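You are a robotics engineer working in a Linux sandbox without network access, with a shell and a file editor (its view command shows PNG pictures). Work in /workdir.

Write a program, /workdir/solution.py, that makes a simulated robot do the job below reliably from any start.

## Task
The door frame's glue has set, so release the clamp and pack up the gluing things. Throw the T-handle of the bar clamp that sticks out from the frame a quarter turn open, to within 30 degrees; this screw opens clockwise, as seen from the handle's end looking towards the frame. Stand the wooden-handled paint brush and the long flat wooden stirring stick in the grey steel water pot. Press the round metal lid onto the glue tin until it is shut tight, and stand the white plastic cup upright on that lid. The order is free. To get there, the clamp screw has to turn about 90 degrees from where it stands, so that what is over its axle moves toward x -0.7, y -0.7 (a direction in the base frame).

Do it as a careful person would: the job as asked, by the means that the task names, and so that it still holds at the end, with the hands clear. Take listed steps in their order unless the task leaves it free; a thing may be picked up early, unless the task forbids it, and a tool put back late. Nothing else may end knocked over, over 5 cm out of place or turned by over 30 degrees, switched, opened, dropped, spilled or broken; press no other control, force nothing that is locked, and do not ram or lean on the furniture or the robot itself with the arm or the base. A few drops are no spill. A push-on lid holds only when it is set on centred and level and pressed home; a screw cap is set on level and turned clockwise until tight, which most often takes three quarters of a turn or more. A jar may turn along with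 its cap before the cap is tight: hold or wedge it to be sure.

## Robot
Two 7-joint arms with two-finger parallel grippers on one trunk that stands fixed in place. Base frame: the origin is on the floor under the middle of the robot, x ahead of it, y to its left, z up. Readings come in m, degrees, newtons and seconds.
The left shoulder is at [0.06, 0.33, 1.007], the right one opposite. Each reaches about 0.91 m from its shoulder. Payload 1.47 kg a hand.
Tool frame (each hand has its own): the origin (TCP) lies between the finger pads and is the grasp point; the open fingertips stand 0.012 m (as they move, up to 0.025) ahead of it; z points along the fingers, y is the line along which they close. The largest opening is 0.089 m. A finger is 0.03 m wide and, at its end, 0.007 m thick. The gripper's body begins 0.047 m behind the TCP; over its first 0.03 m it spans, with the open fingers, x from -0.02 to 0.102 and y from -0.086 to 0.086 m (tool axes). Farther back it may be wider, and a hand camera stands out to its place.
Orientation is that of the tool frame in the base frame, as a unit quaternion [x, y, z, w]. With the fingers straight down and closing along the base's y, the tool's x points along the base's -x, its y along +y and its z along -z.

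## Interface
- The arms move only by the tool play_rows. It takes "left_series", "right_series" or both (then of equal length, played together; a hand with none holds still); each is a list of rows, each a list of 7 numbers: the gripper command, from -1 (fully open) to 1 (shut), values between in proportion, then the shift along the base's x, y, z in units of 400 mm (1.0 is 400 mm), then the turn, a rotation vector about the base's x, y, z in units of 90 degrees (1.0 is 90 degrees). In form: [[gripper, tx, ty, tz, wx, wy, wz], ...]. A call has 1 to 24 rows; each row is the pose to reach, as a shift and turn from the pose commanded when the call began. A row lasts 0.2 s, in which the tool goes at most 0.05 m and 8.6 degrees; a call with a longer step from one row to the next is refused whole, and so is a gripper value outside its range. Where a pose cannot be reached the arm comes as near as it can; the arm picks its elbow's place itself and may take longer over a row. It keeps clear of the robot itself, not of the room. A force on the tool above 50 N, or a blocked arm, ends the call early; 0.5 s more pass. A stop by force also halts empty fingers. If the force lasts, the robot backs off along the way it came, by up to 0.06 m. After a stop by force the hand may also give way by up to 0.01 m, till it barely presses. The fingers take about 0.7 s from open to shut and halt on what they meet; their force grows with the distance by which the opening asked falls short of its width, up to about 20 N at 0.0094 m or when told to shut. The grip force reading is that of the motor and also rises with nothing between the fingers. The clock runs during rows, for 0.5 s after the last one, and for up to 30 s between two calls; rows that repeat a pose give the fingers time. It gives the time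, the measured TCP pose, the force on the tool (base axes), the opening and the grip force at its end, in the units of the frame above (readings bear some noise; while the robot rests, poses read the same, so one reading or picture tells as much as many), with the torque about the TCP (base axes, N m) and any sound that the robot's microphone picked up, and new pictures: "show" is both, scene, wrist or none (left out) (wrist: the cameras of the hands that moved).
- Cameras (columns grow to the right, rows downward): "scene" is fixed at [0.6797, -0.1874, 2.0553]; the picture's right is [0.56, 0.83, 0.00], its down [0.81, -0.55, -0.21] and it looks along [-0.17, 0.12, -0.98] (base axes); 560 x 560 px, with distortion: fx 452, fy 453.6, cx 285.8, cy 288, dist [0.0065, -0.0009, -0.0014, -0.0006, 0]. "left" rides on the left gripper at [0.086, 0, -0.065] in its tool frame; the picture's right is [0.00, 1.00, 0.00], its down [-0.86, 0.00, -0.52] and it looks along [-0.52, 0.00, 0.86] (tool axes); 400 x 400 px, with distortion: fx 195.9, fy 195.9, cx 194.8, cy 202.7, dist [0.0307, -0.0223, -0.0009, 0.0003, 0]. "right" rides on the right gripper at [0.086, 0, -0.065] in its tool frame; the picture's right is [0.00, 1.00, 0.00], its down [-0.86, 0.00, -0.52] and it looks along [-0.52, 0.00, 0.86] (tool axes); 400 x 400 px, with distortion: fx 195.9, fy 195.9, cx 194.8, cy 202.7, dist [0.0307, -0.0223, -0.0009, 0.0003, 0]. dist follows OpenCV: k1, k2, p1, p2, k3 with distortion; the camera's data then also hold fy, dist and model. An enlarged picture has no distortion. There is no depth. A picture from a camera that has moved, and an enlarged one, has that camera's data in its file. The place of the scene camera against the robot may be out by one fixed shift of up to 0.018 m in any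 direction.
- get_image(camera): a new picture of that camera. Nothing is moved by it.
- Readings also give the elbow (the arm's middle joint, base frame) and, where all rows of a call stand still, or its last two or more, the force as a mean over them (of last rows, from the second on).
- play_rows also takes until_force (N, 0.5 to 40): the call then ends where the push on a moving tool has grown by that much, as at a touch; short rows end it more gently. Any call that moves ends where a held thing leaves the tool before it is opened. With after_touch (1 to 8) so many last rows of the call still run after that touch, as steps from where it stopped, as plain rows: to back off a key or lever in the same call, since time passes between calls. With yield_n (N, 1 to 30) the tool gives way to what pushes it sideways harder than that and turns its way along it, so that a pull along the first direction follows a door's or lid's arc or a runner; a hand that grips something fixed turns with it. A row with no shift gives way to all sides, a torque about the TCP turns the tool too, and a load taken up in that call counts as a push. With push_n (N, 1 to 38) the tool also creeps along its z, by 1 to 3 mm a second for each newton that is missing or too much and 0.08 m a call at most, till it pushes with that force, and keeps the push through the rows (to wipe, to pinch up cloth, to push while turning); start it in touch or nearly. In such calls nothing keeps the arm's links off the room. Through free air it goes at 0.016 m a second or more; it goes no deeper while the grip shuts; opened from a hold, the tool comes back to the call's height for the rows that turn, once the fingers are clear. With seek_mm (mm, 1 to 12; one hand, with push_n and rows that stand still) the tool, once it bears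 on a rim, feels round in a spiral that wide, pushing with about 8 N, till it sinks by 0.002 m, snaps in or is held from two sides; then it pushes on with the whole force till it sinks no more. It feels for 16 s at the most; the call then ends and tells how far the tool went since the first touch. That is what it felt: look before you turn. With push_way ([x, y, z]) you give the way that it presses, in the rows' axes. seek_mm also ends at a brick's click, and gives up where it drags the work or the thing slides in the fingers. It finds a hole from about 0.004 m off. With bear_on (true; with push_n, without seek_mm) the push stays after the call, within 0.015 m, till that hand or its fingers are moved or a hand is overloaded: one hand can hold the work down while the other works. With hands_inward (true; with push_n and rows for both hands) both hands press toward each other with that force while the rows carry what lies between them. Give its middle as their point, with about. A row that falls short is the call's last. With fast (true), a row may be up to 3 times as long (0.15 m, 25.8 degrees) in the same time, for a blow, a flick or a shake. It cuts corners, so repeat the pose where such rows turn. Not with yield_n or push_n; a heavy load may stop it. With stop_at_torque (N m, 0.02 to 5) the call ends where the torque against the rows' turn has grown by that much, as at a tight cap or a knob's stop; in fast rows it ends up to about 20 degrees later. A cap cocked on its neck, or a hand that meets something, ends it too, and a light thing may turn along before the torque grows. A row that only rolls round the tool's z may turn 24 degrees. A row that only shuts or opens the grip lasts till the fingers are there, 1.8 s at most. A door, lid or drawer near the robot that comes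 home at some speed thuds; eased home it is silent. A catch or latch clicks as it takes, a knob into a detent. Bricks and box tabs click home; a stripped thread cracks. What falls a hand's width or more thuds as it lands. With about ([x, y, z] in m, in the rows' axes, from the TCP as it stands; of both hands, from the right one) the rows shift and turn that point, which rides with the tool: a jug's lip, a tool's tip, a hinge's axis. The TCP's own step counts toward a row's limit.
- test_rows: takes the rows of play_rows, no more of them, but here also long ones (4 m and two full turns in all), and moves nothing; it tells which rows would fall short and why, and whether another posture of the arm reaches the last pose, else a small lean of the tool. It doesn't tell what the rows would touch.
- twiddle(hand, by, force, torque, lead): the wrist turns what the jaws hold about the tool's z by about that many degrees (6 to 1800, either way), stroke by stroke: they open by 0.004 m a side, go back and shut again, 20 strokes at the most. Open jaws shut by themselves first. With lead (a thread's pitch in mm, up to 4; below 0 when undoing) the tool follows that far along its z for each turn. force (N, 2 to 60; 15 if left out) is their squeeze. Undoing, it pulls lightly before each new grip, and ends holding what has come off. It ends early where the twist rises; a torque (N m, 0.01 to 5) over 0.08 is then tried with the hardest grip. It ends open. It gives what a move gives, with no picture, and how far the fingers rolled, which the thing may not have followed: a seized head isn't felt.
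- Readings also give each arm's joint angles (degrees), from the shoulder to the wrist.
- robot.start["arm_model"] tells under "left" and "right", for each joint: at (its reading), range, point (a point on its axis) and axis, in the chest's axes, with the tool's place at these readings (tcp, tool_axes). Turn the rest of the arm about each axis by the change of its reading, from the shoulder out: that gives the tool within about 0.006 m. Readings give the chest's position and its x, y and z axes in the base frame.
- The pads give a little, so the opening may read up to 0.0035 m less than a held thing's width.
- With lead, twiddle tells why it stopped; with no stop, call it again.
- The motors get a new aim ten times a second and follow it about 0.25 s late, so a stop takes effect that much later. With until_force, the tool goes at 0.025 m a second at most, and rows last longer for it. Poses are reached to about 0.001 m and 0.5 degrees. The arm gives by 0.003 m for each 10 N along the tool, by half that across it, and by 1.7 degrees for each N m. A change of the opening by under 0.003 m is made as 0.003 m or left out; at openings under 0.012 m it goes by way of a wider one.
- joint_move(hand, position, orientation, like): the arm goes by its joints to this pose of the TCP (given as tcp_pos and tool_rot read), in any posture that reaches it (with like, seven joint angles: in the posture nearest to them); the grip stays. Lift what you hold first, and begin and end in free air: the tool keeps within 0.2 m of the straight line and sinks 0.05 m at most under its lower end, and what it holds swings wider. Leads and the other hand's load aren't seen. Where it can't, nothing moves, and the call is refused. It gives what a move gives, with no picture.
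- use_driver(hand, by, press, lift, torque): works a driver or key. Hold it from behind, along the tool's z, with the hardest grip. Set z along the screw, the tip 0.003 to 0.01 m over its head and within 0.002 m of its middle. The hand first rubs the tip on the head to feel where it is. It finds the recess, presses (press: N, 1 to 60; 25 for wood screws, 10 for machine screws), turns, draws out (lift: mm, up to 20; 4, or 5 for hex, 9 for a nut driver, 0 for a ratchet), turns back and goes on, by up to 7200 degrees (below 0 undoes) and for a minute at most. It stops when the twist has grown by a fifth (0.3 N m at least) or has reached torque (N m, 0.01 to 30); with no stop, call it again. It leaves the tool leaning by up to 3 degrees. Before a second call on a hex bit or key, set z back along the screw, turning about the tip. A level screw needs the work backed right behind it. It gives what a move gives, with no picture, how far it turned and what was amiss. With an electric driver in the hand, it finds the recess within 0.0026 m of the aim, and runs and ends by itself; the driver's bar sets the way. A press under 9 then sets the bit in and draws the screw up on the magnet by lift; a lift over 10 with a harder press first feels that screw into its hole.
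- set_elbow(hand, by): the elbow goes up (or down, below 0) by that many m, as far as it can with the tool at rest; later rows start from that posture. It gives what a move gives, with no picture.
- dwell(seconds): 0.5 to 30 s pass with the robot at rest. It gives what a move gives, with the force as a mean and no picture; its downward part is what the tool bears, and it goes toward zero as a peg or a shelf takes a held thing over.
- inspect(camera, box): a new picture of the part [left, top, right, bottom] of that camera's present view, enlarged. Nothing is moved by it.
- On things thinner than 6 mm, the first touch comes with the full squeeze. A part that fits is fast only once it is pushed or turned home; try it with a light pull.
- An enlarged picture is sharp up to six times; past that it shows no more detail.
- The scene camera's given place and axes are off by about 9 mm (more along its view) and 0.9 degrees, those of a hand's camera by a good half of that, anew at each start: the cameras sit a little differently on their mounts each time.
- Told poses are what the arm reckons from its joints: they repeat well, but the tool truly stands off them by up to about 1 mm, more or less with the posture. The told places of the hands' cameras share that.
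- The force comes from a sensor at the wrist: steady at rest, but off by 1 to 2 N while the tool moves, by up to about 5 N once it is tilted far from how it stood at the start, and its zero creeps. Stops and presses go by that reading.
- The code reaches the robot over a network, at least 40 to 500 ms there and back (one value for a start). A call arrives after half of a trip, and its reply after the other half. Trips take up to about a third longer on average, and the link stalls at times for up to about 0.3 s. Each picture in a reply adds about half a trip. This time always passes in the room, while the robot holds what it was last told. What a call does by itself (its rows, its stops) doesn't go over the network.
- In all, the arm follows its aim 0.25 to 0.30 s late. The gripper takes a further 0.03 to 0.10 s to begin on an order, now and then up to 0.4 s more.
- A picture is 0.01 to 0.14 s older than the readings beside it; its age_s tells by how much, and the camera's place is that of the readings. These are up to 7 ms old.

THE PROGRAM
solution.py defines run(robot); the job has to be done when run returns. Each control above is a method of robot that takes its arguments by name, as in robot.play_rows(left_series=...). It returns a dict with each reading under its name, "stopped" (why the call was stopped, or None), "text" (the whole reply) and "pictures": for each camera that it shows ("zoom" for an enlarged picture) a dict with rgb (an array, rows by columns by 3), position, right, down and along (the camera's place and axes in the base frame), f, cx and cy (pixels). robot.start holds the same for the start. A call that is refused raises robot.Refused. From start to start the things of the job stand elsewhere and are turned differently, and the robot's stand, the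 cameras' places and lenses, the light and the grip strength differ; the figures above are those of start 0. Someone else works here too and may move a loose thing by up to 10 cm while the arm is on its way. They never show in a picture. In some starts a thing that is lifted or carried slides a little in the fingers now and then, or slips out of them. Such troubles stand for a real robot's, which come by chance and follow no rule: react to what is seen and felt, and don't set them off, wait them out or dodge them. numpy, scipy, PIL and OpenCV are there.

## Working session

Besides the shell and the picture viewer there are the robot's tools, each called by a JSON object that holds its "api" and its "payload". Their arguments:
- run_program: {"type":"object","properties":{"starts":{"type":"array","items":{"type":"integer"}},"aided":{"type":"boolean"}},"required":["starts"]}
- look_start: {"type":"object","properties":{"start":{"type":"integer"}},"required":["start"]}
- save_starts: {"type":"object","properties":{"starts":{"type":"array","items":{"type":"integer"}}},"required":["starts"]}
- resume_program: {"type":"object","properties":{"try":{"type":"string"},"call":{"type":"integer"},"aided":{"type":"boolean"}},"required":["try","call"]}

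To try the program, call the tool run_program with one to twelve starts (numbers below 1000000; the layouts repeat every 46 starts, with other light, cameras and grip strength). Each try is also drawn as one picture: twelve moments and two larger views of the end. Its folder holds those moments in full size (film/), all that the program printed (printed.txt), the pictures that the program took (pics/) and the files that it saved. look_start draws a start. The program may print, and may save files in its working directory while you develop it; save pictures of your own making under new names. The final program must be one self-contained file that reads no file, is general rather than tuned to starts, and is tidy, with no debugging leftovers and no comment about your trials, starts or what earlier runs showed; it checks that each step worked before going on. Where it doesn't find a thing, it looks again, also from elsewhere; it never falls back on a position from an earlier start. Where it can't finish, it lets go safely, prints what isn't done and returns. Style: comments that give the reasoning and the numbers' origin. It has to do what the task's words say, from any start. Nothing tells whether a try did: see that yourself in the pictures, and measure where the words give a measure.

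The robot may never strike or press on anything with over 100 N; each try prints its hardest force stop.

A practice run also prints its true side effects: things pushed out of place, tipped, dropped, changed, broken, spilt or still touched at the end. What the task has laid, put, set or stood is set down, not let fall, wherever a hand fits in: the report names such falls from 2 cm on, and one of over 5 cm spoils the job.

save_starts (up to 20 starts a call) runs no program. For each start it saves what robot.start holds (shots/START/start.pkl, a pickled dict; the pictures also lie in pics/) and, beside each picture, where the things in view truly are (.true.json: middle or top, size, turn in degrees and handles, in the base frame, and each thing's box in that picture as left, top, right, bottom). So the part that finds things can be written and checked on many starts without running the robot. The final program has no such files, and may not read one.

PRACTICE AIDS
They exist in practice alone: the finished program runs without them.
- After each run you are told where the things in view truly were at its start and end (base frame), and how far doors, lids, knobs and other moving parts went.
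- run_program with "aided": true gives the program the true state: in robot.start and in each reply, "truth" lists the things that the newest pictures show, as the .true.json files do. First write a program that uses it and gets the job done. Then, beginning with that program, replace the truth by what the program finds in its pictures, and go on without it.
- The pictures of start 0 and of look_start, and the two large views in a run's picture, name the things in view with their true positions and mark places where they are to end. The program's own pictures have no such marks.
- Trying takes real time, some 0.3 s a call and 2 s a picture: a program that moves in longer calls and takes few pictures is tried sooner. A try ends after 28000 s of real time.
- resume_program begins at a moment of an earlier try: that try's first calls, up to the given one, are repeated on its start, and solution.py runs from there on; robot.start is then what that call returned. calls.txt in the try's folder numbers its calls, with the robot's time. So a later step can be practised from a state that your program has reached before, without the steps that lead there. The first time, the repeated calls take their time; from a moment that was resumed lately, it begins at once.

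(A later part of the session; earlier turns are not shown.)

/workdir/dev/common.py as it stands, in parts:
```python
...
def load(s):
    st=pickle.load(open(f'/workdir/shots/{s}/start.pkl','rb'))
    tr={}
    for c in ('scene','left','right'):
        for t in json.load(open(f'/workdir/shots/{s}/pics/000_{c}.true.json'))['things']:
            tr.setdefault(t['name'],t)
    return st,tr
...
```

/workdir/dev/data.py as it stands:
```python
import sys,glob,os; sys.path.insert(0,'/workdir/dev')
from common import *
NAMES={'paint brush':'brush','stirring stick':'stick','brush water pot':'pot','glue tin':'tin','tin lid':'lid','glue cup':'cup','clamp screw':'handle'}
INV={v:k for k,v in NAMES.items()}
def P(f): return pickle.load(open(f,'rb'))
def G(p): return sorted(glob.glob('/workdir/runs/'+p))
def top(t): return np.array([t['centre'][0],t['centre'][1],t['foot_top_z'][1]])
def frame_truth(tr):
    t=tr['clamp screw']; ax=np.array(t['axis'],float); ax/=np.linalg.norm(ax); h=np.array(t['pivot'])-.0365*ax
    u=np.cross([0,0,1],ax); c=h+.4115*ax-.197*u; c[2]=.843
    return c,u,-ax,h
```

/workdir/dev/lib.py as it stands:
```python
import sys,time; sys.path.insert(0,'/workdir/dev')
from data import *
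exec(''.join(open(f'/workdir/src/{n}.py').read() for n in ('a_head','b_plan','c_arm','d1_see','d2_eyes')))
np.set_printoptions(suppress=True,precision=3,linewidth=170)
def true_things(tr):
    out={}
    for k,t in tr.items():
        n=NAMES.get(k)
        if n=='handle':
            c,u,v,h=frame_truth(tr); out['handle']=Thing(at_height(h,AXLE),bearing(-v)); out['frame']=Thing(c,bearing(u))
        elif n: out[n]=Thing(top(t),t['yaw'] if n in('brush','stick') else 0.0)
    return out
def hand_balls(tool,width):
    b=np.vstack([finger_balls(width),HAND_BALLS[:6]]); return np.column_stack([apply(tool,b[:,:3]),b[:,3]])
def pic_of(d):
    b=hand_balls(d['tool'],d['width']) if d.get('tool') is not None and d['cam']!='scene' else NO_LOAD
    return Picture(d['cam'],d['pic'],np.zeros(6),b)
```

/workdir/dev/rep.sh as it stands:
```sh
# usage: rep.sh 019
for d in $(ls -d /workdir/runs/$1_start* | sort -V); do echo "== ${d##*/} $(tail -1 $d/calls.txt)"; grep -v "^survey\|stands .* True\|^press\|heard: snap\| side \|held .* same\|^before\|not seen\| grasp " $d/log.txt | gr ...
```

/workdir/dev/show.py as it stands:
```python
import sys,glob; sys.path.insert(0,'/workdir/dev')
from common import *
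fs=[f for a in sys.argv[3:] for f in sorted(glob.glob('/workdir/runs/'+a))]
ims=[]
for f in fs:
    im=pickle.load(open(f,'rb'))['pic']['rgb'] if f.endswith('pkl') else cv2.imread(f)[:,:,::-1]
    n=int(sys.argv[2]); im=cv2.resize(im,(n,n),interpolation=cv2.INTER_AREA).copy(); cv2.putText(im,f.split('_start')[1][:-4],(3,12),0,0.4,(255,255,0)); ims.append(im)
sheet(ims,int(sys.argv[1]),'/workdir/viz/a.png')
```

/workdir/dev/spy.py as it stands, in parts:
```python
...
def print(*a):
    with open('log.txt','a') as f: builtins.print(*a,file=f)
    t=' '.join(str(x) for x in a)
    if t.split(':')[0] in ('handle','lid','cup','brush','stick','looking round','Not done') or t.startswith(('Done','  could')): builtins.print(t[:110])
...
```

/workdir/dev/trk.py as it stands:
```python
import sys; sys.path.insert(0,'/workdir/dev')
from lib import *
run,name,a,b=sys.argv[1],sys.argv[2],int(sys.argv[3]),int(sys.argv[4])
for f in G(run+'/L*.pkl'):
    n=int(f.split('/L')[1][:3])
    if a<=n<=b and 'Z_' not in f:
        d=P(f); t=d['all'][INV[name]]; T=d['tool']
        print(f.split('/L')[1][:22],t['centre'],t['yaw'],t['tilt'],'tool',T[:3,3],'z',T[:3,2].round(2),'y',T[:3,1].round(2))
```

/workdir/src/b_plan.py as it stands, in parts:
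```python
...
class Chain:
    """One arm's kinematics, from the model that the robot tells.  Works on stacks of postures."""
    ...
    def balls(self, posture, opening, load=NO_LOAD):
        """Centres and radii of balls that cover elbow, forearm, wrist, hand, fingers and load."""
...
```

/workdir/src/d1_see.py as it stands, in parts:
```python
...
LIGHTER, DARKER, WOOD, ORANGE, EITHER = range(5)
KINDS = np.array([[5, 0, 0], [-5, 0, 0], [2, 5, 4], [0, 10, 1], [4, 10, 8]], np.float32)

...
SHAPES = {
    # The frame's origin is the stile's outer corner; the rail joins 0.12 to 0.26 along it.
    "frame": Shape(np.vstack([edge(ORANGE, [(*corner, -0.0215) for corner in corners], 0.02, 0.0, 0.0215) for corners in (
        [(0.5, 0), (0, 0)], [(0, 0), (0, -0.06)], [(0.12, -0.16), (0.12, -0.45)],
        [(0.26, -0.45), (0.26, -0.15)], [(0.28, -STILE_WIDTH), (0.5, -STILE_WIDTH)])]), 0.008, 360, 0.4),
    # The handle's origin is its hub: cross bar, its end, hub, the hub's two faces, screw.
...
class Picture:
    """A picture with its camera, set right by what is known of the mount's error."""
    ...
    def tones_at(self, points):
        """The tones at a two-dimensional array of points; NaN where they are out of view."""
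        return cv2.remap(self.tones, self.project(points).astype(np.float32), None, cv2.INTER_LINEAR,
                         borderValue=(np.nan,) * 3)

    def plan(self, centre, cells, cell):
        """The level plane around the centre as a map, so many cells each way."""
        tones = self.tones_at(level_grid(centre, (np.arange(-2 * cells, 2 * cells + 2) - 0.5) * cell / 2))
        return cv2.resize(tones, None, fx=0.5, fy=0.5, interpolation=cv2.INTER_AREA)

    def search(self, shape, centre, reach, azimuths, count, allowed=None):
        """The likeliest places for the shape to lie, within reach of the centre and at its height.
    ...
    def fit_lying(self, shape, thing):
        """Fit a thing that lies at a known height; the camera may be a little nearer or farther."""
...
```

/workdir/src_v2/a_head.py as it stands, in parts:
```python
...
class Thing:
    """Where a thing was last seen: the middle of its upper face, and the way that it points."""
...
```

{"api": "run_program", "payload": {"starts": [50,51,52,54,55,58,62,66,68,82,86,88], "aided": true}}

```text
start 50: the program ran to its end; ended at 431 s after 303 calls; force stops 0; side effects: none; picture: runs/019_start50/film.png
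truly, at the start (base frame, m): clamp screw middle [0.495, 0.322, 0.824], turned to -0.0 degrees (shut -5400.0, open 1980.0); paint brush middle [0.6, -0.434, 0.808], turned 151.0 degrees; brush water pot middle [0.395, -0.264, 0.847], turned -46.0 degrees; glue tin middle [0.597, -0.221, 0.869], turned 58.0 degrees; stirring stick middle [0.849, -0.404, 0.804], turned 96.0 degrees; glue cup middle [0.802, -0.193, 0.838], turned 131.0 degrees; tin lid middle [0.665, -0.085, 0.847], turned 45.0 degrees; tape measure middle [0.354, -0.396, 0.833], turned 85.0 degrees
truly, at the end (base frame, m): clamp screw middle [0.496, 0.321, 0.824], turned to 91.0 degrees (shut -5400.0, open 1980.0); paint brush middle [0.392, -0.286, 0.908], turned 81.0 degrees; brush water pot middle [0.396, -0.265, 0.847], turned -47.0 degrees; glue tin middle [0.597, -0.221, 0.869], turned 59.0 degrees; stirring stick middle [0.43, -0.286, 0.943], turned -52.0 degrees; glue cup middle [0.596, -0.22, 0.98], turned 132.0 degrees; tin lid middle [0.597, -0.221, 0.938], turned 44.0 degrees
truly, parts that move: clamp screw turns from -5400 (shut) to 1980 (open) degrees: -0 at the start, -0 to 91 on the way, 91 at the end; clamp jaw slides from -60 (shut) to 22 (open) mm: -0 at the start, -0 to 1 on the way, 1 at the end

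start 51: the program ran to its end; ended at 380 s after 272 calls; force stops 0; side effects: none; picture: runs/019_start51/film.png
truly, at the start (base frame, m): clamp screw middle [0.495, 0.251, 0.824], turned to -0.0 degrees (shut -5400.0, open 1980.0); paint brush middle [0.573, -0.431, 0.808], turned 135.0 degrees; brush water pot middle [0.649, -0.379, 0.847], turned -21.0 degrees; glue tin middle [0.534, -0.219, 0.869], turned 128.0 degrees; stirring stick middle [0.781, -0.605, 0.804], turned 77.0 degrees; glue cup middle [0.911, -0.359, 0.838], turned -114.0 degrees; tin lid middle [0.665, -0.156, 0.847], turned 45.0 degrees; tape measure middle [0.354, -0.467, 0.833], turned 85.0 degrees
truly, at the end (base frame, m): clamp screw middle [0.496, 0.25, 0.824], turned to 86.4 degrees (shut -5400.0, open 1980.0); paint brush middle [0.661, -0.361, 0.908], turned -123.0 degrees; brush water pot middle [0.649, -0.378, 0.847], turned -21.0 degrees; glue tin middle [0.534, -0.219, 0.869], turned 128.0 degrees; stirring stick middle [0.627, -0.345, 0.943], turned 103.0 degrees; glue cup middle [0.535, -0.219, 0.98], turned -115.0 degrees; tin lid middle [0.534, -0.219, 0.938], turned 39.0 degrees
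truly, parts that move: clamp screw turns from -5400 (shut) to 1980 (open) degrees: -0 at the start, -0 to 86.4 on the way, 86.4 at the end; clamp jaw slides from -60 (shut) to 22 (open) mm: -0 at the start, -0 to 1 on the way, 1 at the end

start 52: the program ran to its end; ended at 379 s after 282 calls; force stops 0; side effects: none; picture: runs/019_start52/film.png
truly, at the start (base frame, m): clamp screw middle [0.495, 0.322, 0.824], turned to -0.0 degrees (shut -5400.0, open 1980.0); paint brush middle [0.652, -0.297, 0.808], turned -115.0 degrees; brush water pot middle [0.466, -0.373, 0.847], turned 121.0 degrees; glue tin middle [0.537, -0.212, 0.869], turned 45.0 degrees; stirring stick middle [0.861, -0.395, 0.804], turned -69.0 degrees; glue cup middle [0.781, -0.168, 0.838], turned 123.0 degrees; tin lid middle [0.665, -0.085, 0.847], turned 45.0 degrees; tape measure middle [0.354, -0.396, 0.833], turned 85.0 degrees; clamp jaw middle [0.678, 0.137, 0.784], slid to -0.0 (shut -0.06, open 0.022)
truly, at the end (base frame, m): clamp screw middle [0.496, 0.321, 0.824], turned to 90.5 degrees (shut -5400.0, open 1980.0); paint brush middle [0.464, -0.351, 0.908], turned -84.0 degrees; brush water pot middle [0.466, -0.372, 0.847], turned 121.0 degrees; glue tin middle [0.538, -0.212, 0.869], turned 45.0 degrees; stirring stick middle [0.466, -0.351, 0.948], turned -86.0 degrees; glue cup middle [0.538, -0.212, 0.98], turned 123.0 degrees; tin lid middle [0.538, -0.212, 0.938], turned 44.0 degrees
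truly, parts that move: clamp screw turns from -5400 (shut) to 1980 (open) degrees: -0 at the start, -0 to 90.5 on the way, 90.5 at the end; clamp jaw slides from -60 (shut) to 22 (open) mm: -0 at the start, -0 to 1 on the way, 1 at the end

start 54: the program ran to its end; ended at 529 s after 309 calls; force stops 0; side effects: none; picture: runs/019_start54/film.png
truly, at the start (base frame, m): clamp screw middle [0.495, 0.322, 0.824], turned to -0.0 degrees (shut -5400.0, open 1980.0); paint brush middle [0.573, -0.334, 0.808], turned -137.0 degrees; brush water pot middle [0.413, -0.279, 0.847], turned 172.0 degrees; glue tin middle [0.537, -0.212, 0.869], turned 45.0 degrees; stirring stick middle [0.778, -0.437, 0.804], turned 157.0 degrees; glue cup middle [0.781, -0.263, 0.838], turned 53.0 degrees; tin lid middle [0.665, -0.085, 0.847], turned 45.0 degrees; tape measure middle [0.354, -0.396, 0.833], turned 85.0 degrees
truly, at the end (base frame, m): clamp screw middle [0.496, 0.321, 0.824], turned to 88.3 degrees (shut -5400.0, open 1980.0); paint brush middle [0.402, -0.26, 0.908], turned -60.0 degrees; brush water pot middle [0.413, -0.279, 0.847], turned 172.0 degrees; glue tin middle [0.537, -0.212, 0.869], turned 45.0 degrees; stirring stick middle [0.373, -0.283, 0.943], turned 166.0 degrees; glue cup middle [0.539, -0.211, 0.98], turned 53.0 degrees; tin lid middle [0.537, -0.212, 0.938], turned 46.0 degrees
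truly, parts that move: clamp screw turns from -5400 (shut) to 1980 (open) degrees: -0 at the start, -0 to 88.3 on the way, 88.3 at the end; clamp jaw slides from -60 (shut) to 22 (open) mm: -0 at the start, -0 to 1 on the way, 1 at the end
brush: right arm: stopped in row 5 (right hand): the held thing left the tool; the commanded pose is now the m

start 55: the program ran to its end; ended at 406 s after 339 calls; force stops 0; side effects: none; picture: runs/019_start55/film.png
truly, at the start (base frame, m): clamp screw middle [0.53, 0.286, 0.824], turned to -0.0 degrees (shut -5400.0, open 1980.0); paint brush middle [0.655, -0.534, 0.808], turned 45.0 degrees; brush water pot middle [0.663, -0.358, 0.847], turned 12.0 degrees; glue tin middle [0.573, -0.248, 0.869], turned 45.0 degrees; stirring stick middle [0.733, -0.551, 0.804], turned -140.0 degrees; glue cup middle [0.848, -0.25, 0.838], turned 55.0 degrees; tin lid middle [0.7, -0.12, 0.847], turned 45.0 degrees; tape measure middle [0.389, -0.431, 0.833], turned 85.0 degrees
truly, at the end (base frame, m): clamp screw middle [0.531, 0.286, 0.824], turned to 87.1 degrees (shut -5400.0, open 1980.0); paint brush middle [0.673, -0.339, 0.908], turned -117.0 degrees; brush water pot middle [0.663, -0.358, 0.847], turned 12.0 degrees; glue tin middle [0.573, -0.248, 0.869], turned 45.0 degrees; stirring stick middle [0.703, -0.361, 0.943], turned 16.0 degrees; glue cup middle [0.572, -0.249, 0.98], turned 55.0 degrees; tin lid middle [0.573, -0.248, 0.938], turned 45.0 degrees
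truly, parts that move: clamp screw turns from -5400 (shut) to 1980 (open) degrees: -0 at the start, -0 to 87.1 on the way, 87.1 at the end; clamp jaw slides from -60 (shut) to 22 (open) mm: -0 at the start, -0 to 1 on the way, 1 at the end
cup: the tin has been moved
stick: right arm: stopped in row 10 (right hand): the held thing left the tool; the commanded pose is now the

start 58: the program ran to its end; ended at 346 s after 263 calls; force stops 0; side effects: none; picture: runs/019_start58/film.png
truly, at the start (base frame, m): clamp screw middle [0.495, 0.322, 0.824], turned to -0.0 degrees (shut -5400.0, open 1980.0); paint brush middle [0.716, -0.381, 0.808], turned 149.0 degrees; brush water pot middle [0.55, -0.468, 0.847], turned 120.0 degrees; glue tin middle [0.467, -0.236, 0.869], turned -138.0 degrees; stirring stick middle [0.757, -0.304, 0.804], turned 135.0 degrees; glue cup middle [0.79, -0.173, 0.838], turned -39.0 degrees; tin lid middle [0.665, -0.085, 0.847], turned 45.0 degrees; tape measure middle [0.354, -0.396, 0.833], turned 85.0 degrees
truly, at the end (base frame, m): clamp screw middle [0.496, 0.321, 0.824], turned to 90.8 degrees (shut -5400.0, open 1980.0); paint brush middle [0.552, -0.451, 0.913], turned -96.0 degrees; brush water pot middle [0.55, -0.468, 0.847], turned 120.0 degrees; glue tin middle [0.467, -0.235, 0.869], turned -138.0 degrees; stirring stick middle [0.508, -0.456, 0.941], turned 157.0 degrees; glue cup middle [0.467, -0.234, 0.98], turned -38.0 degrees; tin lid middle [0.467, -0.235, 0.938], turned 53.0 degrees
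truly, parts that move: clamp screw turns from -5400 (shut) to 1980 (open) degrees: -0 at the start, -0 to 90.8 on the way, 90.8 at the end; clamp jaw slides from -60 (shut) to 22 (open) mm: -0 at the start, -0 to 1 on the way, 1 at the end

start 62: the program ran to its end; ended at 324 s after 278 calls; force stops 0; side effects: none; picture: runs/019_start62/film.png
truly, at the start (base frame, m): clamp screw middle [0.53, 0.286, 0.824], turned to -0.0 degrees (shut -5400.0, open 1980.0); paint brush middle [0.676, -0.581, 0.808], turned -88.0 degrees; brush water pot middle [0.463, -0.484, 0.847], turned 126.0 degrees; glue tin middle [0.631, -0.326, 0.869], turned -108.0 degrees; stirring stick middle [0.792, -0.34, 0.804], turned 135.0 degrees; glue cup middle [0.887, -0.339, 0.838], turned 126.0 degrees; tin lid middle [0.7, -0.12, 0.847], turned 45.0 degrees; tape measure middle [0.389, -0.431, 0.833], turned 85.0 degrees
truly, at the end (base frame, m): clamp screw middle [0.531, 0.286, 0.824], turned to 89.8 degrees (shut -5400.0, open 1980.0); paint brush middle [0.469, -0.464, 0.908], turned -105.0 degrees; brush water pot middle [0.463, -0.484, 0.847], turned 126.0 degrees; glue tin middle [0.632, -0.326, 0.869], turned -107.0 degrees; stirring stick middle [0.432, -0.459, 0.943], turned 120.0 degrees; glue cup middle [0.632, -0.325, 0.98], turned 126.0 degrees; tin lid middle [0.632, -0.326, 0.938], turned 44.0 degrees
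truly, parts that move: clamp screw turns from -5400 (shut) to 1980 (open) degrees: -0 at the start, -0 to 89.8 on the way, 89.8 at the end; clamp jaw slides from -60 (shut) to 22 (open) mm: -0 at the start, -0 to 1 on the way, 1 at the end

start 66: the program ran to its end; ended at 376 s after 284 calls; force stops 0; side effects: none; picture: runs/019_start66/film.png
truly, at the start (base frame, m): clamp screw middle [0.495, 0.322, 0.824], turned to -0.0 degrees (shut -5400.0, open 1980.0); paint brush middle [0.625, -0.414, 0.808], turned 172.0 degrees; brush water pot middle [0.407, -0.303, 0.847], turned -6.0 degrees; glue tin middle [0.544, -0.189, 0.869], turned -137.0 degrees; stirring stick middle [0.757, -0.304, 0.804], turned 135.0 degrees; glue cup middle [0.848, -0.28, 0.838], turned -2.0 degrees; tin lid middle [0.665, -0.085, 0.847], turned 45.0 degrees; tape measure middle [0.354, -0.396, 0.833], turned 85.0 degrees
truly, at the end (base frame, m): clamp screw middle [0.496, 0.321, 0.824], turned to 89.6 degrees (shut -5400.0, open 1980.0); paint brush middle [0.409, -0.325, 0.908], turned 97.0 degrees; brush water pot middle [0.406, -0.304, 0.847], turned -6.0 degrees; glue tin middle [0.543, -0.188, 0.869], turned -137.0 degrees; stirring stick middle [0.445, -0.315, 0.943], turned -36.0 degrees; glue cup middle [0.544, -0.189, 0.98], turned -2.0 degrees; tin lid middle [0.543, -0.188, 0.938], turned 48.0 degrees
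truly, parts that move: clamp screw turns from -5400 (shut) to 1980 (open) degrees: -0 at the start, -0 to 89.6 on the way, 89.6 at the end; clamp jaw slides from -60 (shut) to 22 (open) mm: -0 at the start, -0 to 1 on the way, 1 at the end

start 68: the program ran to its end; ended at 367 s after 265 calls; force stops 0; side effects: none; picture: runs/019_start68/film.png
truly, at the start (base frame, m): clamp screw middle [0.53, 0.286, 0.824], turned to -0.0 degrees (shut -5400.0, open 1980.0); paint brush middle [0.763, -0.449, 0.808], turned 145.0 degrees; brush water pot middle [0.535, -0.501, 0.847], turned 44.0 degrees; glue tin middle [0.501, -0.296, 0.869], turned 166.0 degrees; stirring stick middle [0.764, -0.298, 0.804], turned -41.0 degrees; glue cup middle [0.897, -0.304, 0.838], turned -117.0 degrees; tin lid middle [0.7, -0.12, 0.847], turned 45.0 degrees; tape measure middle [0.389, -0.431, 0.833], turned 85.0 degrees
truly, at the end (base frame, m): clamp screw middle [0.531, 0.286, 0.824], turned to 89.0 degrees (shut -5400.0, open 1980.0); paint brush middle [0.545, -0.483, 0.909], turned -117.0 degrees; brush water pot middle [0.536, -0.501, 0.847], turned 43.0 degrees; glue tin middle [0.501, -0.296, 0.869], turned 166.0 degrees; stirring stick middle [0.541, -0.481, 0.948], turned -113.0 degrees; glue cup middle [0.502, -0.297, 0.98], turned -146.0 degrees; tin lid middle [0.501, -0.296, 0.938], turned 46.0 degrees
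truly, parts that move: clamp screw turns from -5400 (shut) to 1980 (open) degrees: -0 at the start, -0 to 89 on the way, 89 at the end; clamp jaw slides from -60 (shut) to 22 (open) mm: -0 at the start, -0 to 1 on the way, 1 at the end

start 82: the program ran to its end; ended at 345 s after 267 calls; force stops 0; side effects: none; picture: runs/019_start82/film.png
truly, at the start (base frame, m): clamp screw middle [0.495, 0.322, 0.824], turned to -0.0 degrees (shut -5400.0, open 1980.0); paint brush middle [0.626, -0.296, 0.808], turned 25.0 degrees; brush water pot middle [0.513, -0.505, 0.847], turned -29.0 degrees; glue tin middle [0.486, -0.166, 0.869], turned -32.0 degrees; stirring stick middle [0.831, -0.366, 0.804], turned 92.0 degrees; glue cup middle [0.774, -0.154, 0.838], turned 63.0 degrees; tin lid middle [0.665, -0.085, 0.847], turned 45.0 degrees; tape measure middle [0.354, -0.396, 0.833], turned 85.0 degrees
truly, at the end (base frame, m): clamp screw middle [0.496, 0.321, 0.824], turned to 91.0 degrees (shut -5400.0, open 1980.0); paint brush middle [0.525, -0.523, 0.908], turned 124.0 degrees; brush water pot middle [0.514, -0.505, 0.847], turned -30.0 degrees; glue tin middle [0.486, -0.166, 0.869], turned -32.0 degrees; stirring stick middle [0.553, -0.497, 0.943], turned -8.0 degrees; glue cup middle [0.486, -0.166, 0.98], turned 64.0 degrees; tin lid middle [0.486, -0.166, 0.938], turned 44.0 degrees
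truly, parts that move: clamp screw turns from -5400 (shut) to 1980 (open) degrees: -0 at the start, -0 to 91 on the way, 91 at the end; clamp jaw slides from -60 (shut) to 22 (open) mm: -0 at the start, -0 to 1 on the way, 1 at the end

start 86: the program ran to its end; ended at 437 s after 314 calls; force stops 0; side effects: none; picture: runs/019_start86/film.png
truly, at the start (base frame, m): clamp screw middle [0.495, 0.322, 0.824], turned to -0.0 degrees (shut -5400.0, open 1980.0); paint brush middle [0.655, -0.456, 0.808], turned 169.0 degrees; brush water pot middle [0.411, -0.275, 0.847], turned -134.0 degrees; glue tin middle [0.523, -0.198, 0.869], turned 51.0 degrees; stirring stick middle [0.751, -0.321, 0.804], turned -47.0 degrees; glue cup middle [0.784, -0.183, 0.838], turned -24.0 degrees; tin lid middle [0.665, -0.085, 0.847], turned 45.0 degrees; tape measure middle [0.354, -0.396, 0.833], turned 85.0 degrees
truly, at the end (base frame, m): clamp screw middle [0.496, 0.321, 0.824], turned to 89.2 degrees (shut -5400.0, open 1980.0); paint brush middle [0.422, -0.293, 0.908], turned 122.0 degrees; brush water pot middle [0.411, -0.275, 0.847], turned -135.0 degrees; glue tin middle [0.523, -0.198, 0.869], turned 51.0 degrees; stirring stick middle [0.423, -0.293, 0.948], turned 125.0 degrees; glue cup middle [0.523, -0.198, 0.98], turned -22.0 degrees; tin lid middle [0.523, -0.198, 0.938], turned 48.0 degrees
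truly, parts that move: clamp screw turns from -5400 (shut) to 1980 (open) degrees: -0 at the start, -0 to 89.2 on the way, 89.2 at the end; clamp jaw slides from -60 (shut) to 22 (open) mm: -0 at the start, -0 to 1 on the way, 1 at the end

start 88: the program ran to its end; ended at 376 s after 260 calls; force stops 0; side effects: none; picture: runs/019_start88/film.png
truly, at the start (base frame, m): clamp screw middle [0.53, 0.286, 0.824], turned to -0.0 degrees (shut -5400.0, open 1980.0); paint brush middle [0.675, -0.404, 0.808], turned 129.0 degrees; brush water pot middle [0.597, -0.511, 0.847], turned 56.0 degrees; glue tin middle [0.517, -0.286, 0.869], turned -56.0 degrees; stirring stick middle [0.73, -0.318, 0.804], turned 135.0 degrees; glue cup middle [0.877, -0.274, 0.838], turned 71.0 degrees; tin lid middle [0.7, -0.12, 0.847], turned 45.0 degrees; tape measure middle [0.389, -0.431, 0.833], turned 85.0 degrees
truly, at the end (base frame, m): clamp screw middle [0.531, 0.286, 0.824], turned to 88.3 degrees (shut -5400.0, open 1980.0); paint brush middle [0.606, -0.497, 0.914], turned -121.0 degrees; brush water pot middle [0.597, -0.511, 0.847], turned 56.0 degrees; glue tin middle [0.517, -0.286, 0.869], turned -56.0 degrees; stirring stick middle [0.554, -0.51, 0.943], turned 166.0 degrees; glue cup middle [0.517, -0.287, 0.98], turned 71.0 degrees; tin lid middle [0.517, -0.286, 0.938], turned 45.0 degrees
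truly, parts that move: clamp screw turns from -5400 (shut) to 1980 (open) degrees: -0 at the start, -0 to 88.3 on the way, 88.3 at the end; clamp jaw slides from -60 (shut) to 22 (open) mm: -0 at the start, -0 to 1 on the way, 1 at the end
```

```bash
cd /workdir && bash dev/rep.sh 019 135 | grep -v "^    bar\|^high -\?0.00[0-3]\|^high .*e-0\|^drag" | head -90; echo; grep -h "bar " runs/019*/log.txt | tr -d '\n' | sed 's/np.float64//g; s/np.float32//g; s/  */ /g; s/[][()]//g; s/ bar/;/g' | cut -c1-1200
```

```text
== 019_start50 303 430.5 s inspect
  #214(213) MOVED stirring stick [ 0.849 -0.404  0.804] -> [ 0.841 -0.401  0.804] rel [-0.013  0.002  0.029] -> [0.067 0.008 0.074] til
    held brush changed prior [ 0.4049 -0.2034  1.0561] new [ 0.404  -0.2083  1.0557] true [0.405, -0.205, 1.058] w 0.0292
high -0.005100558722499371
    held stick changed prior [ 0.4083 -0.1849  1.096 ] new [ 0.4073 -0.1865  1.0906] true [0.408, -0.187, 1.094] w 0.0187
high -0.004434459964049342
== 019_start51 272 379.3 s inspect
== 019_start52 282 378.7 s inspect
  #154 play_rows ['stopped in row 7 (right hand): the held thing left the tool; the commanded pose is now the measured one']
  #204(203) MOVED stirring stick [ 0.861 -0.395  0.804] -> [ 0.798 -0.423  0.804] rel [-0.015  0.001  0.029] -> [ 0.009 -0.018  0.041] 
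== 019_start54 309 528.4 s inspect
  #171(170) MOVED glue cup [ 0.781 -0.263  0.838] -> [ 0.721 -0.204  0.838] rel [-0.017 -0.001  0.156] -> [-0.066 -0.058  0.06 ] tilt 0
  #224 play_rows ['stopped in row 5 (right hand): the held thing left the tool; the commanded pose is now the measured one']
  #224(223) MOVED paint brush [ 0.522 -0.418  0.848] -> [ 0.523 -0.395  0.808] rel [0.055 0.    0.035] -> [-0.007 -0.008  0.132] tilt 0
brush: right arm: stopped in row 5 (right hand): the held thing left the tool; the commanded pose is now the measured one
  #247(246) MOVED paint brush [ 0.522 -0.395  0.848] -> [ 0.494 -0.388  0.911] rel [ 0.041 -0.     0.031] -> [ 0.035 -0.001  0.037] til
    held brush changed prior [ 0.4903 -0.3908  0.9179] new [ 0.493  -0.3871  0.9109] true [0.494, -0.388, 0.911] w 0.0252
  #251(250) MOVED paint brush [ 0.482 -0.314  1.03 ] -> [ 0.443 -0.328  1.063] rel [ 0.035 -0.     0.037] -> [0.027 0.    0.036] tilt 9
    held brush changed prior [ 0.4438 -0.3303  1.0556] new [ 0.4436 -0.3292  1.0565] true [0.443, -0.327, 1.063] w 0.024
high -0.008002340353390536
  #296(295) MOVED stirring stick [ 0.422 -0.294  1.066] -> [ 0.423 -0.295  0.969] rel [ 0.051 -0.     0.059] -> [0.054 0.    0.06 ] til
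== 019_start55 338 406.3 s inspect
  #163(162) MOVED glue cup [ 0.848 -0.25   0.838] -> [ 0.775 -0.243  0.838] rel [-0.016  0.001  0.157] -> [-0.077 -0.006  0.054] tilt 0
  #164(163) MOVED glue cup [ 0.775 -0.243  0.838] -> [ 0.758 -0.242  0.838] rel [-0.077 -0.006  0.054] -> [-0.09  -0.007  0.044] tilt 0
cup: the tin has been moved
  #230(229) MOVED stirring stick [ 0.733 -0.552  0.804] -> [ 0.75  -0.576  0.804] rel [-0.012 -0.003  0.03 ] -> [-0.028 -0.012  0.023] 
  #290 joint_move REFUSED it found no way there; nothing moved
  #292 play_rows ['heard: thud', 'stopped in row 10 (right hand): the held thing left the tool; the commanded pose is now the measured 
  #292(291) MOVED stirring stick [ 0.722 -0.566  0.914] -> [ 0.699 -0.604  0.804] rel [0.061 0.001 0.041] -> [-0.003  0.109  0.146] til
stick: right arm: stopped in row 10 (right hand): the held thing left the tool; the commanded pose is now the measured one
    held stick changed prior [ 0.6219 -0.426   1.0965] new [ 0.623  -0.4241  1.1   ] true [0.624, -0.425, 1.095] w 0.0187
    #177 scene lid err -5.3 11.6 0.0 az 0.0 WRONG
== 019_start58 263 346.2 s inspect
high -0.004558598461579355
== 019_start62 278 324.1 s inspect
  #144 play_rows ['stopped in row 6 (right hand): the held thing left the tool; the commanded pose is now the measured one']
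    #187 right stick err -24.4 -2.1 0.0 az -0.3 WRONG
    #191 right stick err 6.9 -2.4 0.0 az -0.3 WRONG
    #195 right stick err 9.7 -2.1 0.0 az -0.3 WRONG
== 019_start66 284 375.7 s inspect
  #206(205) MOVED red pencil [ 0.463 -0.58   0.803] -> [ 0.457 -0.611  0.803] rel [0.136 0.026 0.039] -> [0.074 0.057 0.039] tilt 0 yaw
== 019_start68 265 367.1 s inspect
    held stick changed prior [ 0.7348 -0.299   0.9138] new [ 0.7325 -0.2963  0.9124] true [0.735, -0.299, 0.914] w 0.0203
== 019_start82 267 345.3 s inspect
  #138 play_rows ['stopped in row 5 (right hand): the held thing left the tool; the commanded pose is now the measured one']
  #189(188) MOVED stirring stick [ 0.831 -0.366  0.804] -> [ 0.794 -0.367  0.804] rel [-0.016 -0.006  0.029] -> [-0.005 -0.005  0.035] 
high -0.0044306839141312615
    held stick changed prior [ 0.7635 -0.3637  0.9124] new [ 0.7651 -0.3669  0.9105] true [0.764, -0.365, 0.913] w 0.0187
== 019_start86 314 437.1 s inspect
  #169(168) MOVED glue cup [ 0.784 -0.183  0.838] -> [ 0.746 -0.136  0.838] rel [-0.019 -0.002  0.155] -> [-0.034 -0.058  0.083] tilt 0
  #246(245) MOVED paint brush [ 0.469 -0.492  0.847] -> [ 0.443 -0.481  0.915] rel [0.06  0.001 0.017] -> [ 0.058 -0.     0.021] tilt 3
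    held brush changed prior [ 0.4417 -0.4805  0.9194] new [ 0.4446 -0.4809  0.9115] true [0.443, -0.481, 0.915] w 0.0297
== 019_start88 260 376.1 s inspect
    held brush changed prior [ 0.6441 -0.401   0.9186] new [ 0.6443 -0.4018  0.9136] true [0.645, -0.399, 0.918] w 0.0299
    held brush changed prior [ 0.5674 -0.5646  1.0563] new [ 0.5646 -0.5695  1.0527] true [0.564, -0.567, 1.055] w 0.0299
high -0.004784290333788466

; 2.0 0.81, 0.68 right true -0.0; 86.0 0.83, 0.58 right true 91.0; 2.0 0.81, 0.72 right true -0.0; 86.0 0.8, 0.58 right true 86.4; 2.0 0.81, 0.67 right true -0.0; 92.0 0.83, 0.67 right true 90.5; -4.0 0.71, 0.74 right true -0.0; 86.0 0.63, 0.56 right true 88.3; 2.0 0.81, 0.71 right true -0.0; 86.0 0.65, 0.58 right true 87.1; 2.0 0.73, 0.66 right true -0.0; 92.0 0.63, 0.55 right true 90.8; 8.0 0.84, 0.72 right true -0.0; 92.0 0.62, 0.65 right true 89.8; 2.0 0.69, 0.73 right true -0.0; 92.0 0.66, 0.53 right true 89.6; -4.0 0.82, 0.83 right true -0.0; 86.0 0.73, 0.81 right true 89.0; 2.0 0.82, 0.75 right true -0.0; 92.0 0.79, 0.65 right true 91.0; 2.0 0.82, 0.76 right true -0.0; 86.0 0.74, 0.74 right true 89.2; 2.0 0.83, 0.73 right true -0.0; 86.0 0.63, 0.63 right true 88.3
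```

```bash
cd /workdir && cat > dev/stats.py <<'EOF'
import sys,glob,re,numpy as np,collections
np.set_printoptions(suppress=True,precision=1,linewidth=170)
E=collections.defaultdict(list); N=collections.Counter()
for f in [f for a in sys.argv[1:] for f in glob.glob('/workdir/runs/%s_start*/log.txt'%a)]:
    n=0
    for l in open(f):
        if l.startswith('survey'): n+=1
        m=re.match(r'\s+#(\d+) (\w+) (\w+) err (\S+) (\S+) (\S+) az (\S+)',l)
        if m and m[3]=='frame' and m[2]!='scene': n+=10
        if m and n>=2: E[m[2],m[3]].append([float(x) for x in m.groups()[3:]])
        m=re.match(r'\s+#(\d+) (\w+) (\w+) not seen',l)
        if m and n>=2: N[m[2],m[3]]+=1
for k in sorted(E):
    A=np.array(E[k]); print(*k,len(A),'miss',N[k],'mean',A.mean(0),'sd',A.std(0),'max',np.abs(A).max(0))
EOF
python3 dev/stats.py 019
```

```text
right brush 50 miss 0 mean [ 0.1  0.4  0.  -0.1] sd [1.2 1.1 0.  0.3] max [2.7 2.7 0.  0.7]
right cup 42 miss 2 mean [0.3 0.2 0.  0. ] sd [1.5 0.7 0.  0. ] max [3.8 1.6 0.  0. ]
right frame 12 miss 0 mean [0.3 0.4 0.  0.1] sd [1.3 1.4 0.  0.1] max [2.8 3.3 0.  0.3]
right lid 114 miss 0 mean [0.3 0.1 0.6 0. ] sd [1.6 0.9 0.9 0. ] max [4.3 2.6 2.  0. ]
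right stick 52 miss 1 mean [ 0.3 -0.  -0.4 -0.1] sd [4.3 1.2 1.3 0.3] max [24.4  2.7  5.   0.7]
scene brush 50 miss 0 mean [0.1 0.3 0.  0. ] sd [1.1 1.3 0.  0.3] max [2.  3.3 0.  0.7]
scene cup 77 miss 0 mean [-0.   0.1  0.   0. ] sd [1.4 0.7 0.  0. ] max [4.2 1.8 0.  0. ]
scene handle 12 miss 0 mean [ 0.6  0.4  0.  -0.1] sd [1.4 1.8 0.  0.2] max [2.9 4.4 0.  0.3]
scene lid 55 miss 7 mean [-0.   0.1  0.   0. ] sd [1.6 1.7 0.  0. ] max [ 5.3 11.6  0.   0. ]
scene pot 105 miss 18 mean [0.  0.1 0.  0. ] sd [1.1 0.6 0.  0. ] max [2.7 1.2 0.  0. ]
scene stick 63 miss 1 mean [ 0.6  0.   0.  -0.2] sd [1.4 1.6 0.  0.2] max [4.  3.9 0.  0.7]
scene tin 36 miss 0 mean [ 0.3 -0.1  0.   0. ] sd [1.2 0.5 0.  0. ] max [2.9 1.3 0.  0. ]
```

```bash
cd /workdir && grep -B3 -A12 "#187 right" runs/019_start62/log.txt | cut -c1-110 | grep -v scene; python3 dev/trk.py 019_start50 stick 205 232; python3 dev/show.py 4 320 '019_start62/L18[67]*.pkl' '019_start62/L191*.pkl' '019_start55/L17[67]*.pkl' '019_start66/L20[1-9]*.pkl'
```

```text
survey ['cup', 'handle', 'lid'] []
drag stick 9.0 [(np.float64(2.8), array([0.03, 0.04, 0.  ]))]
    #187 right stick err -24.4 -2.1 0.0 az -0.3 WRONG
    #191 right stick err 6.9 -2.4 0.0 az -0.3 WRONG
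    #195 right stick err 9.7 -2.1 0.0 az -0.3 WRONG
    #197 right stick err -0.4 -0.8 0.0 az -0.4
    #203 right stick err -3.8 -1.6 0.0 az -0.7
    #209 right brush err 2.7 2.7 0.0 az -0.3
    #211 right brush err 2.7 1.8 0.0 az -0.4
brush grasp (1, -0.045, 15) 2.15
    held brush same prior [ 0.6508 -0.5729  0.9183] new [ 0.6508 -0.5729  0.9183] true [0.649, -0.571, 0.918] 
brush side 260 0.36
    held brush same prior [ 0.4561 -0.5428  1.0563] new [ 0.4561 -0.5428  1.0563] true [0.454, -0.541, 1.058] 
high -0.0036429043965046093
205_right_picture_look [0.848, -0.404, 0.804] 96.0 0 tool [ 0.71  -0.406  0.928] z [ 0.5   0.05 -0.87] y [ 0.1 -1.   0. ]
208_right_picture_look [0.848, -0.404, 0.804] 96.0 0 tool [ 0.801 -0.408  0.934] z [ 0.49  0.05 -0.87] y [ 0.1 -1.  -0. ]
210_right_picture_look [0.848, -0.404, 0.804] 96.0 0 tool [ 0.846 -0.401  0.866] z [ 0.5   0.05 -0.87] y [ 0.11 -0.99  0.  ]
216_right_picture_look [0.841, -0.401, 0.804] 112.0 0 tool [ 0.71  -0.406  0.927] z [ 0.5   0.05 -0.87] y [ 0.11 -0.99  0.  ]
219_right_picture_look [0.841, -0.401, 0.804] 112.0 0 tool [ 0.794 -0.408  0.935] z [ 0.5   0.06 -0.87] y [ 0.12 -0.99 -0.  ]
221_right_picture_look [0.841, -0.401, 0.804] 112.0 0 tool [ 0.838 -0.398  0.866] z [ 0.49  0.06 -0.87] y [ 0.12 -0.99 -0.  ]
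222_scene_picture_look [0.841, -0.401, 0.804] 112.0 0 tool [ 0.838 -0.398  0.866] z [ 0.49  0.06 -0.87] y [ 0.12 -0.99 -0.  ]
229_right_picture_look [0.79, -0.486, 0.804] 113.0 0 tool [ 0.751 -0.489  0.925] z [ 0.5   0.06 -0.87] y [ 0.12 -0.99  0.01]
```

View /workdir/viz/a.png

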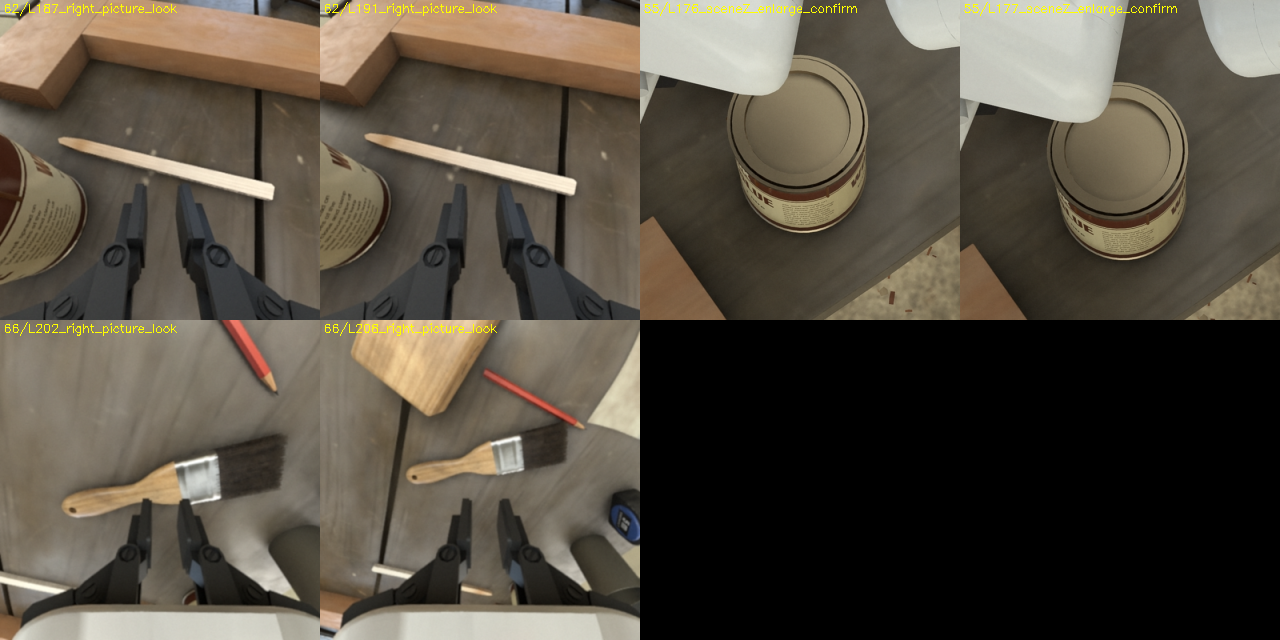

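```bash
cd /workdir/dev && cat > lib2.py <<'EOF'
from lib import *
from multiprocessing import Pool
CH=Chain(load(0)[0],'right')
class Off(Eyes):
    def __init__(s): super().__init__(None,[])
    def enlarge(s,p,*a): return p
def pic2(d):
    if d['cam']=='scene': b=np.column_stack(CH.balls(np.array(d['q']),d['width']))
    else: b=hand_balls(d['tool'],d['width'])
    return Picture(d['cam'],d['pic'],d['mounts'][d['cam']],b)
def est(d): return {k:Thing(*v) for k,v in d['things'].items()}
EOF
cat > t1.py <<'EOF'
from lib2 import *
for f in G('019_start55/L17[5-7]*.pkl'):
    d=P(f); T=true_things(d['all']); p=pic2(d); sh=SHAPES['lid']
    th,s=p.fit_lying(sh,T['lid']); print(f[-30:],(th.place-T['lid'].place)*1000,s,'nan',np.isnan(p.tones_at((T['lid'].place+sh.pieces[:,:3])[None])[0,:,0]).mean(),p.fit_lying(replace(sh,shade=()),T['lid'])[1])
    for c in p.search(sh,T['lid'].place,.13,[0],3):
        th,s=p.fit_lying(sh,c); print('   ',(c.place-T['lid'].place)*1000,(th.place-T['lid'].place)*1000,s)
# pencil tones
for run in ('50','51','55','62','66','68','82','86'):
    f=G('019_start%s/L*scene_picture_survey.pkl'%run)[1]; d=P(f); p=pic2(d); T=true_things(d['all']); F=T['frame']
    e=P(G('019_start%s/L*scene_picture_survey.pkl'%run)[-1])['all']
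    if 'red pencil' not in e: print(run,'no pencil'); continue
    t=e['red pencil']; c=np.array(t['centre']); b=np.nanmedian(p.plan(c,30,.01),(0,1)); pl=p.plan(c,25,.004)-b
    print(run,(c-F.place)@F.along,(c-F.place)@F.across,t['yaw'],t['size'],'red-green top',np.sort(pl[...,1].ravel())[[-1,-20,-40,-80,-160]],'gb at top',pl.reshape(-1,3)[np.argsort(pl[...,1].ravel())[-30:]].mean(0))
print(sorted(e))
EOF
python3 t1.py
```

```text
5/L175_scene_picture_moved.pkl [-1.848 -3.67   0.   ] 0.3765071951128075 nan 0.4479166666666667 0.3765071951128075
    [-8. 24.  0.] [-7.327 22.031  0.   ] 0.4781941914418204
    [-6.  6.  0.] [-6.788 10.16   0.   ] 0.41941234749444917
    [-12.  42.   0.] [-10.245  33.204   0.   ] 0.4849516419802182
176_sceneZ_enlarge_confirm.pkl [-1.315  0.099  0.   ] 0.7601294733327646 nan 0.4270833333333333 0.7601294733327646
    [-4. 14.  0.] [-5.327 11.747  0.   ] 0.5612585706425595
    [-10.  34.   0.] [-11.839  35.828   0.   ] 0.4691370361237703
    [-16.   0.   0.] [-13.878   1.92    0.   ] 0.3105948839629848
177_sceneZ_enlarge_confirm.pkl [-1.332  0.074  0.   ] 0.7465413543881197 nan 0.4270833333333333 0.7465413543881197
    [-6. 14.  0.] [-5.193 11.539  0.   ] 0.5842658364955496
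    [-10.  34.   0.] [-11.832  35.606   0.   ] 0.4659733428734312
    [-4. -4.  0.] [-1.339  0.096  0.   ] 0.7492712714501863
50 -0.46343773362823537 -0.31230779131332415 115.0 [0.125, 0.008, 0.007] red-green top [0.45  0.342 0.298 0.23  0.188] gb at top [-0.148  0.363  0.003]
51 -0.46273062684704885 -0.3116006845321376 115.0 [0.125, 0.008, 0.007] red-green top [0.519 0.367 0.316 0.213 0.167] gb at top [-0.284  0.405  0.024]
55 -0.46343773362823537 -0.31230779131332415 115.0 [0.125, 0.008, 0.007] red-green top [0.38  0.337 0.308 0.214 0.167] gb at top [-0.076  0.344 -0.   ]
62 -0.46343773362823537 -0.31230779131332415 115.0 [0.125, 0.008, 0.007] red-green top [0.535 0.438 0.408 0.229 0.144] gb at top [-0.05   0.451  0.005]
66 -0.4896006845321377 -0.32998546084298785 133.0 [0.125, 0.008, 0.007] red-green top [0.448 0.326 0.29  0.232 0.211] gb at top [-0.196  0.348  0.003]
68 -0.46343773362823537 -0.31230779131332415 115.0 [0.125, 0.008, 0.007] red-green top [nan nan nan nan nan] gb at top [nan nan nan]
82 -0.46343773362823537 -0.31230779131332415 115.0 [0.125, 0.008, 0.007] red-green top [0.486 0.383 0.309 0.212 0.168] gb at top [-0.242  0.404 -0.002]
86 -0.46343773362823537 -0.31230779131332415 115.0 [0.125, 0.008, 0.007] red-green top [0.434 0.369 0.335 0.226 0.182] gb at top [-0.086  0.379 -0.003]
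['brush water pot', 'clamp jaw', 'clamp screw', 'cotton rag', 'glue cup', 'glue tin', 'hand brush', 'iron bench dog', 'packing block', 'paint brush', 'red pencil', 'sill rail', 'stirring stick', 'tape measure', 'tin lid', 'wooden mallet']
```

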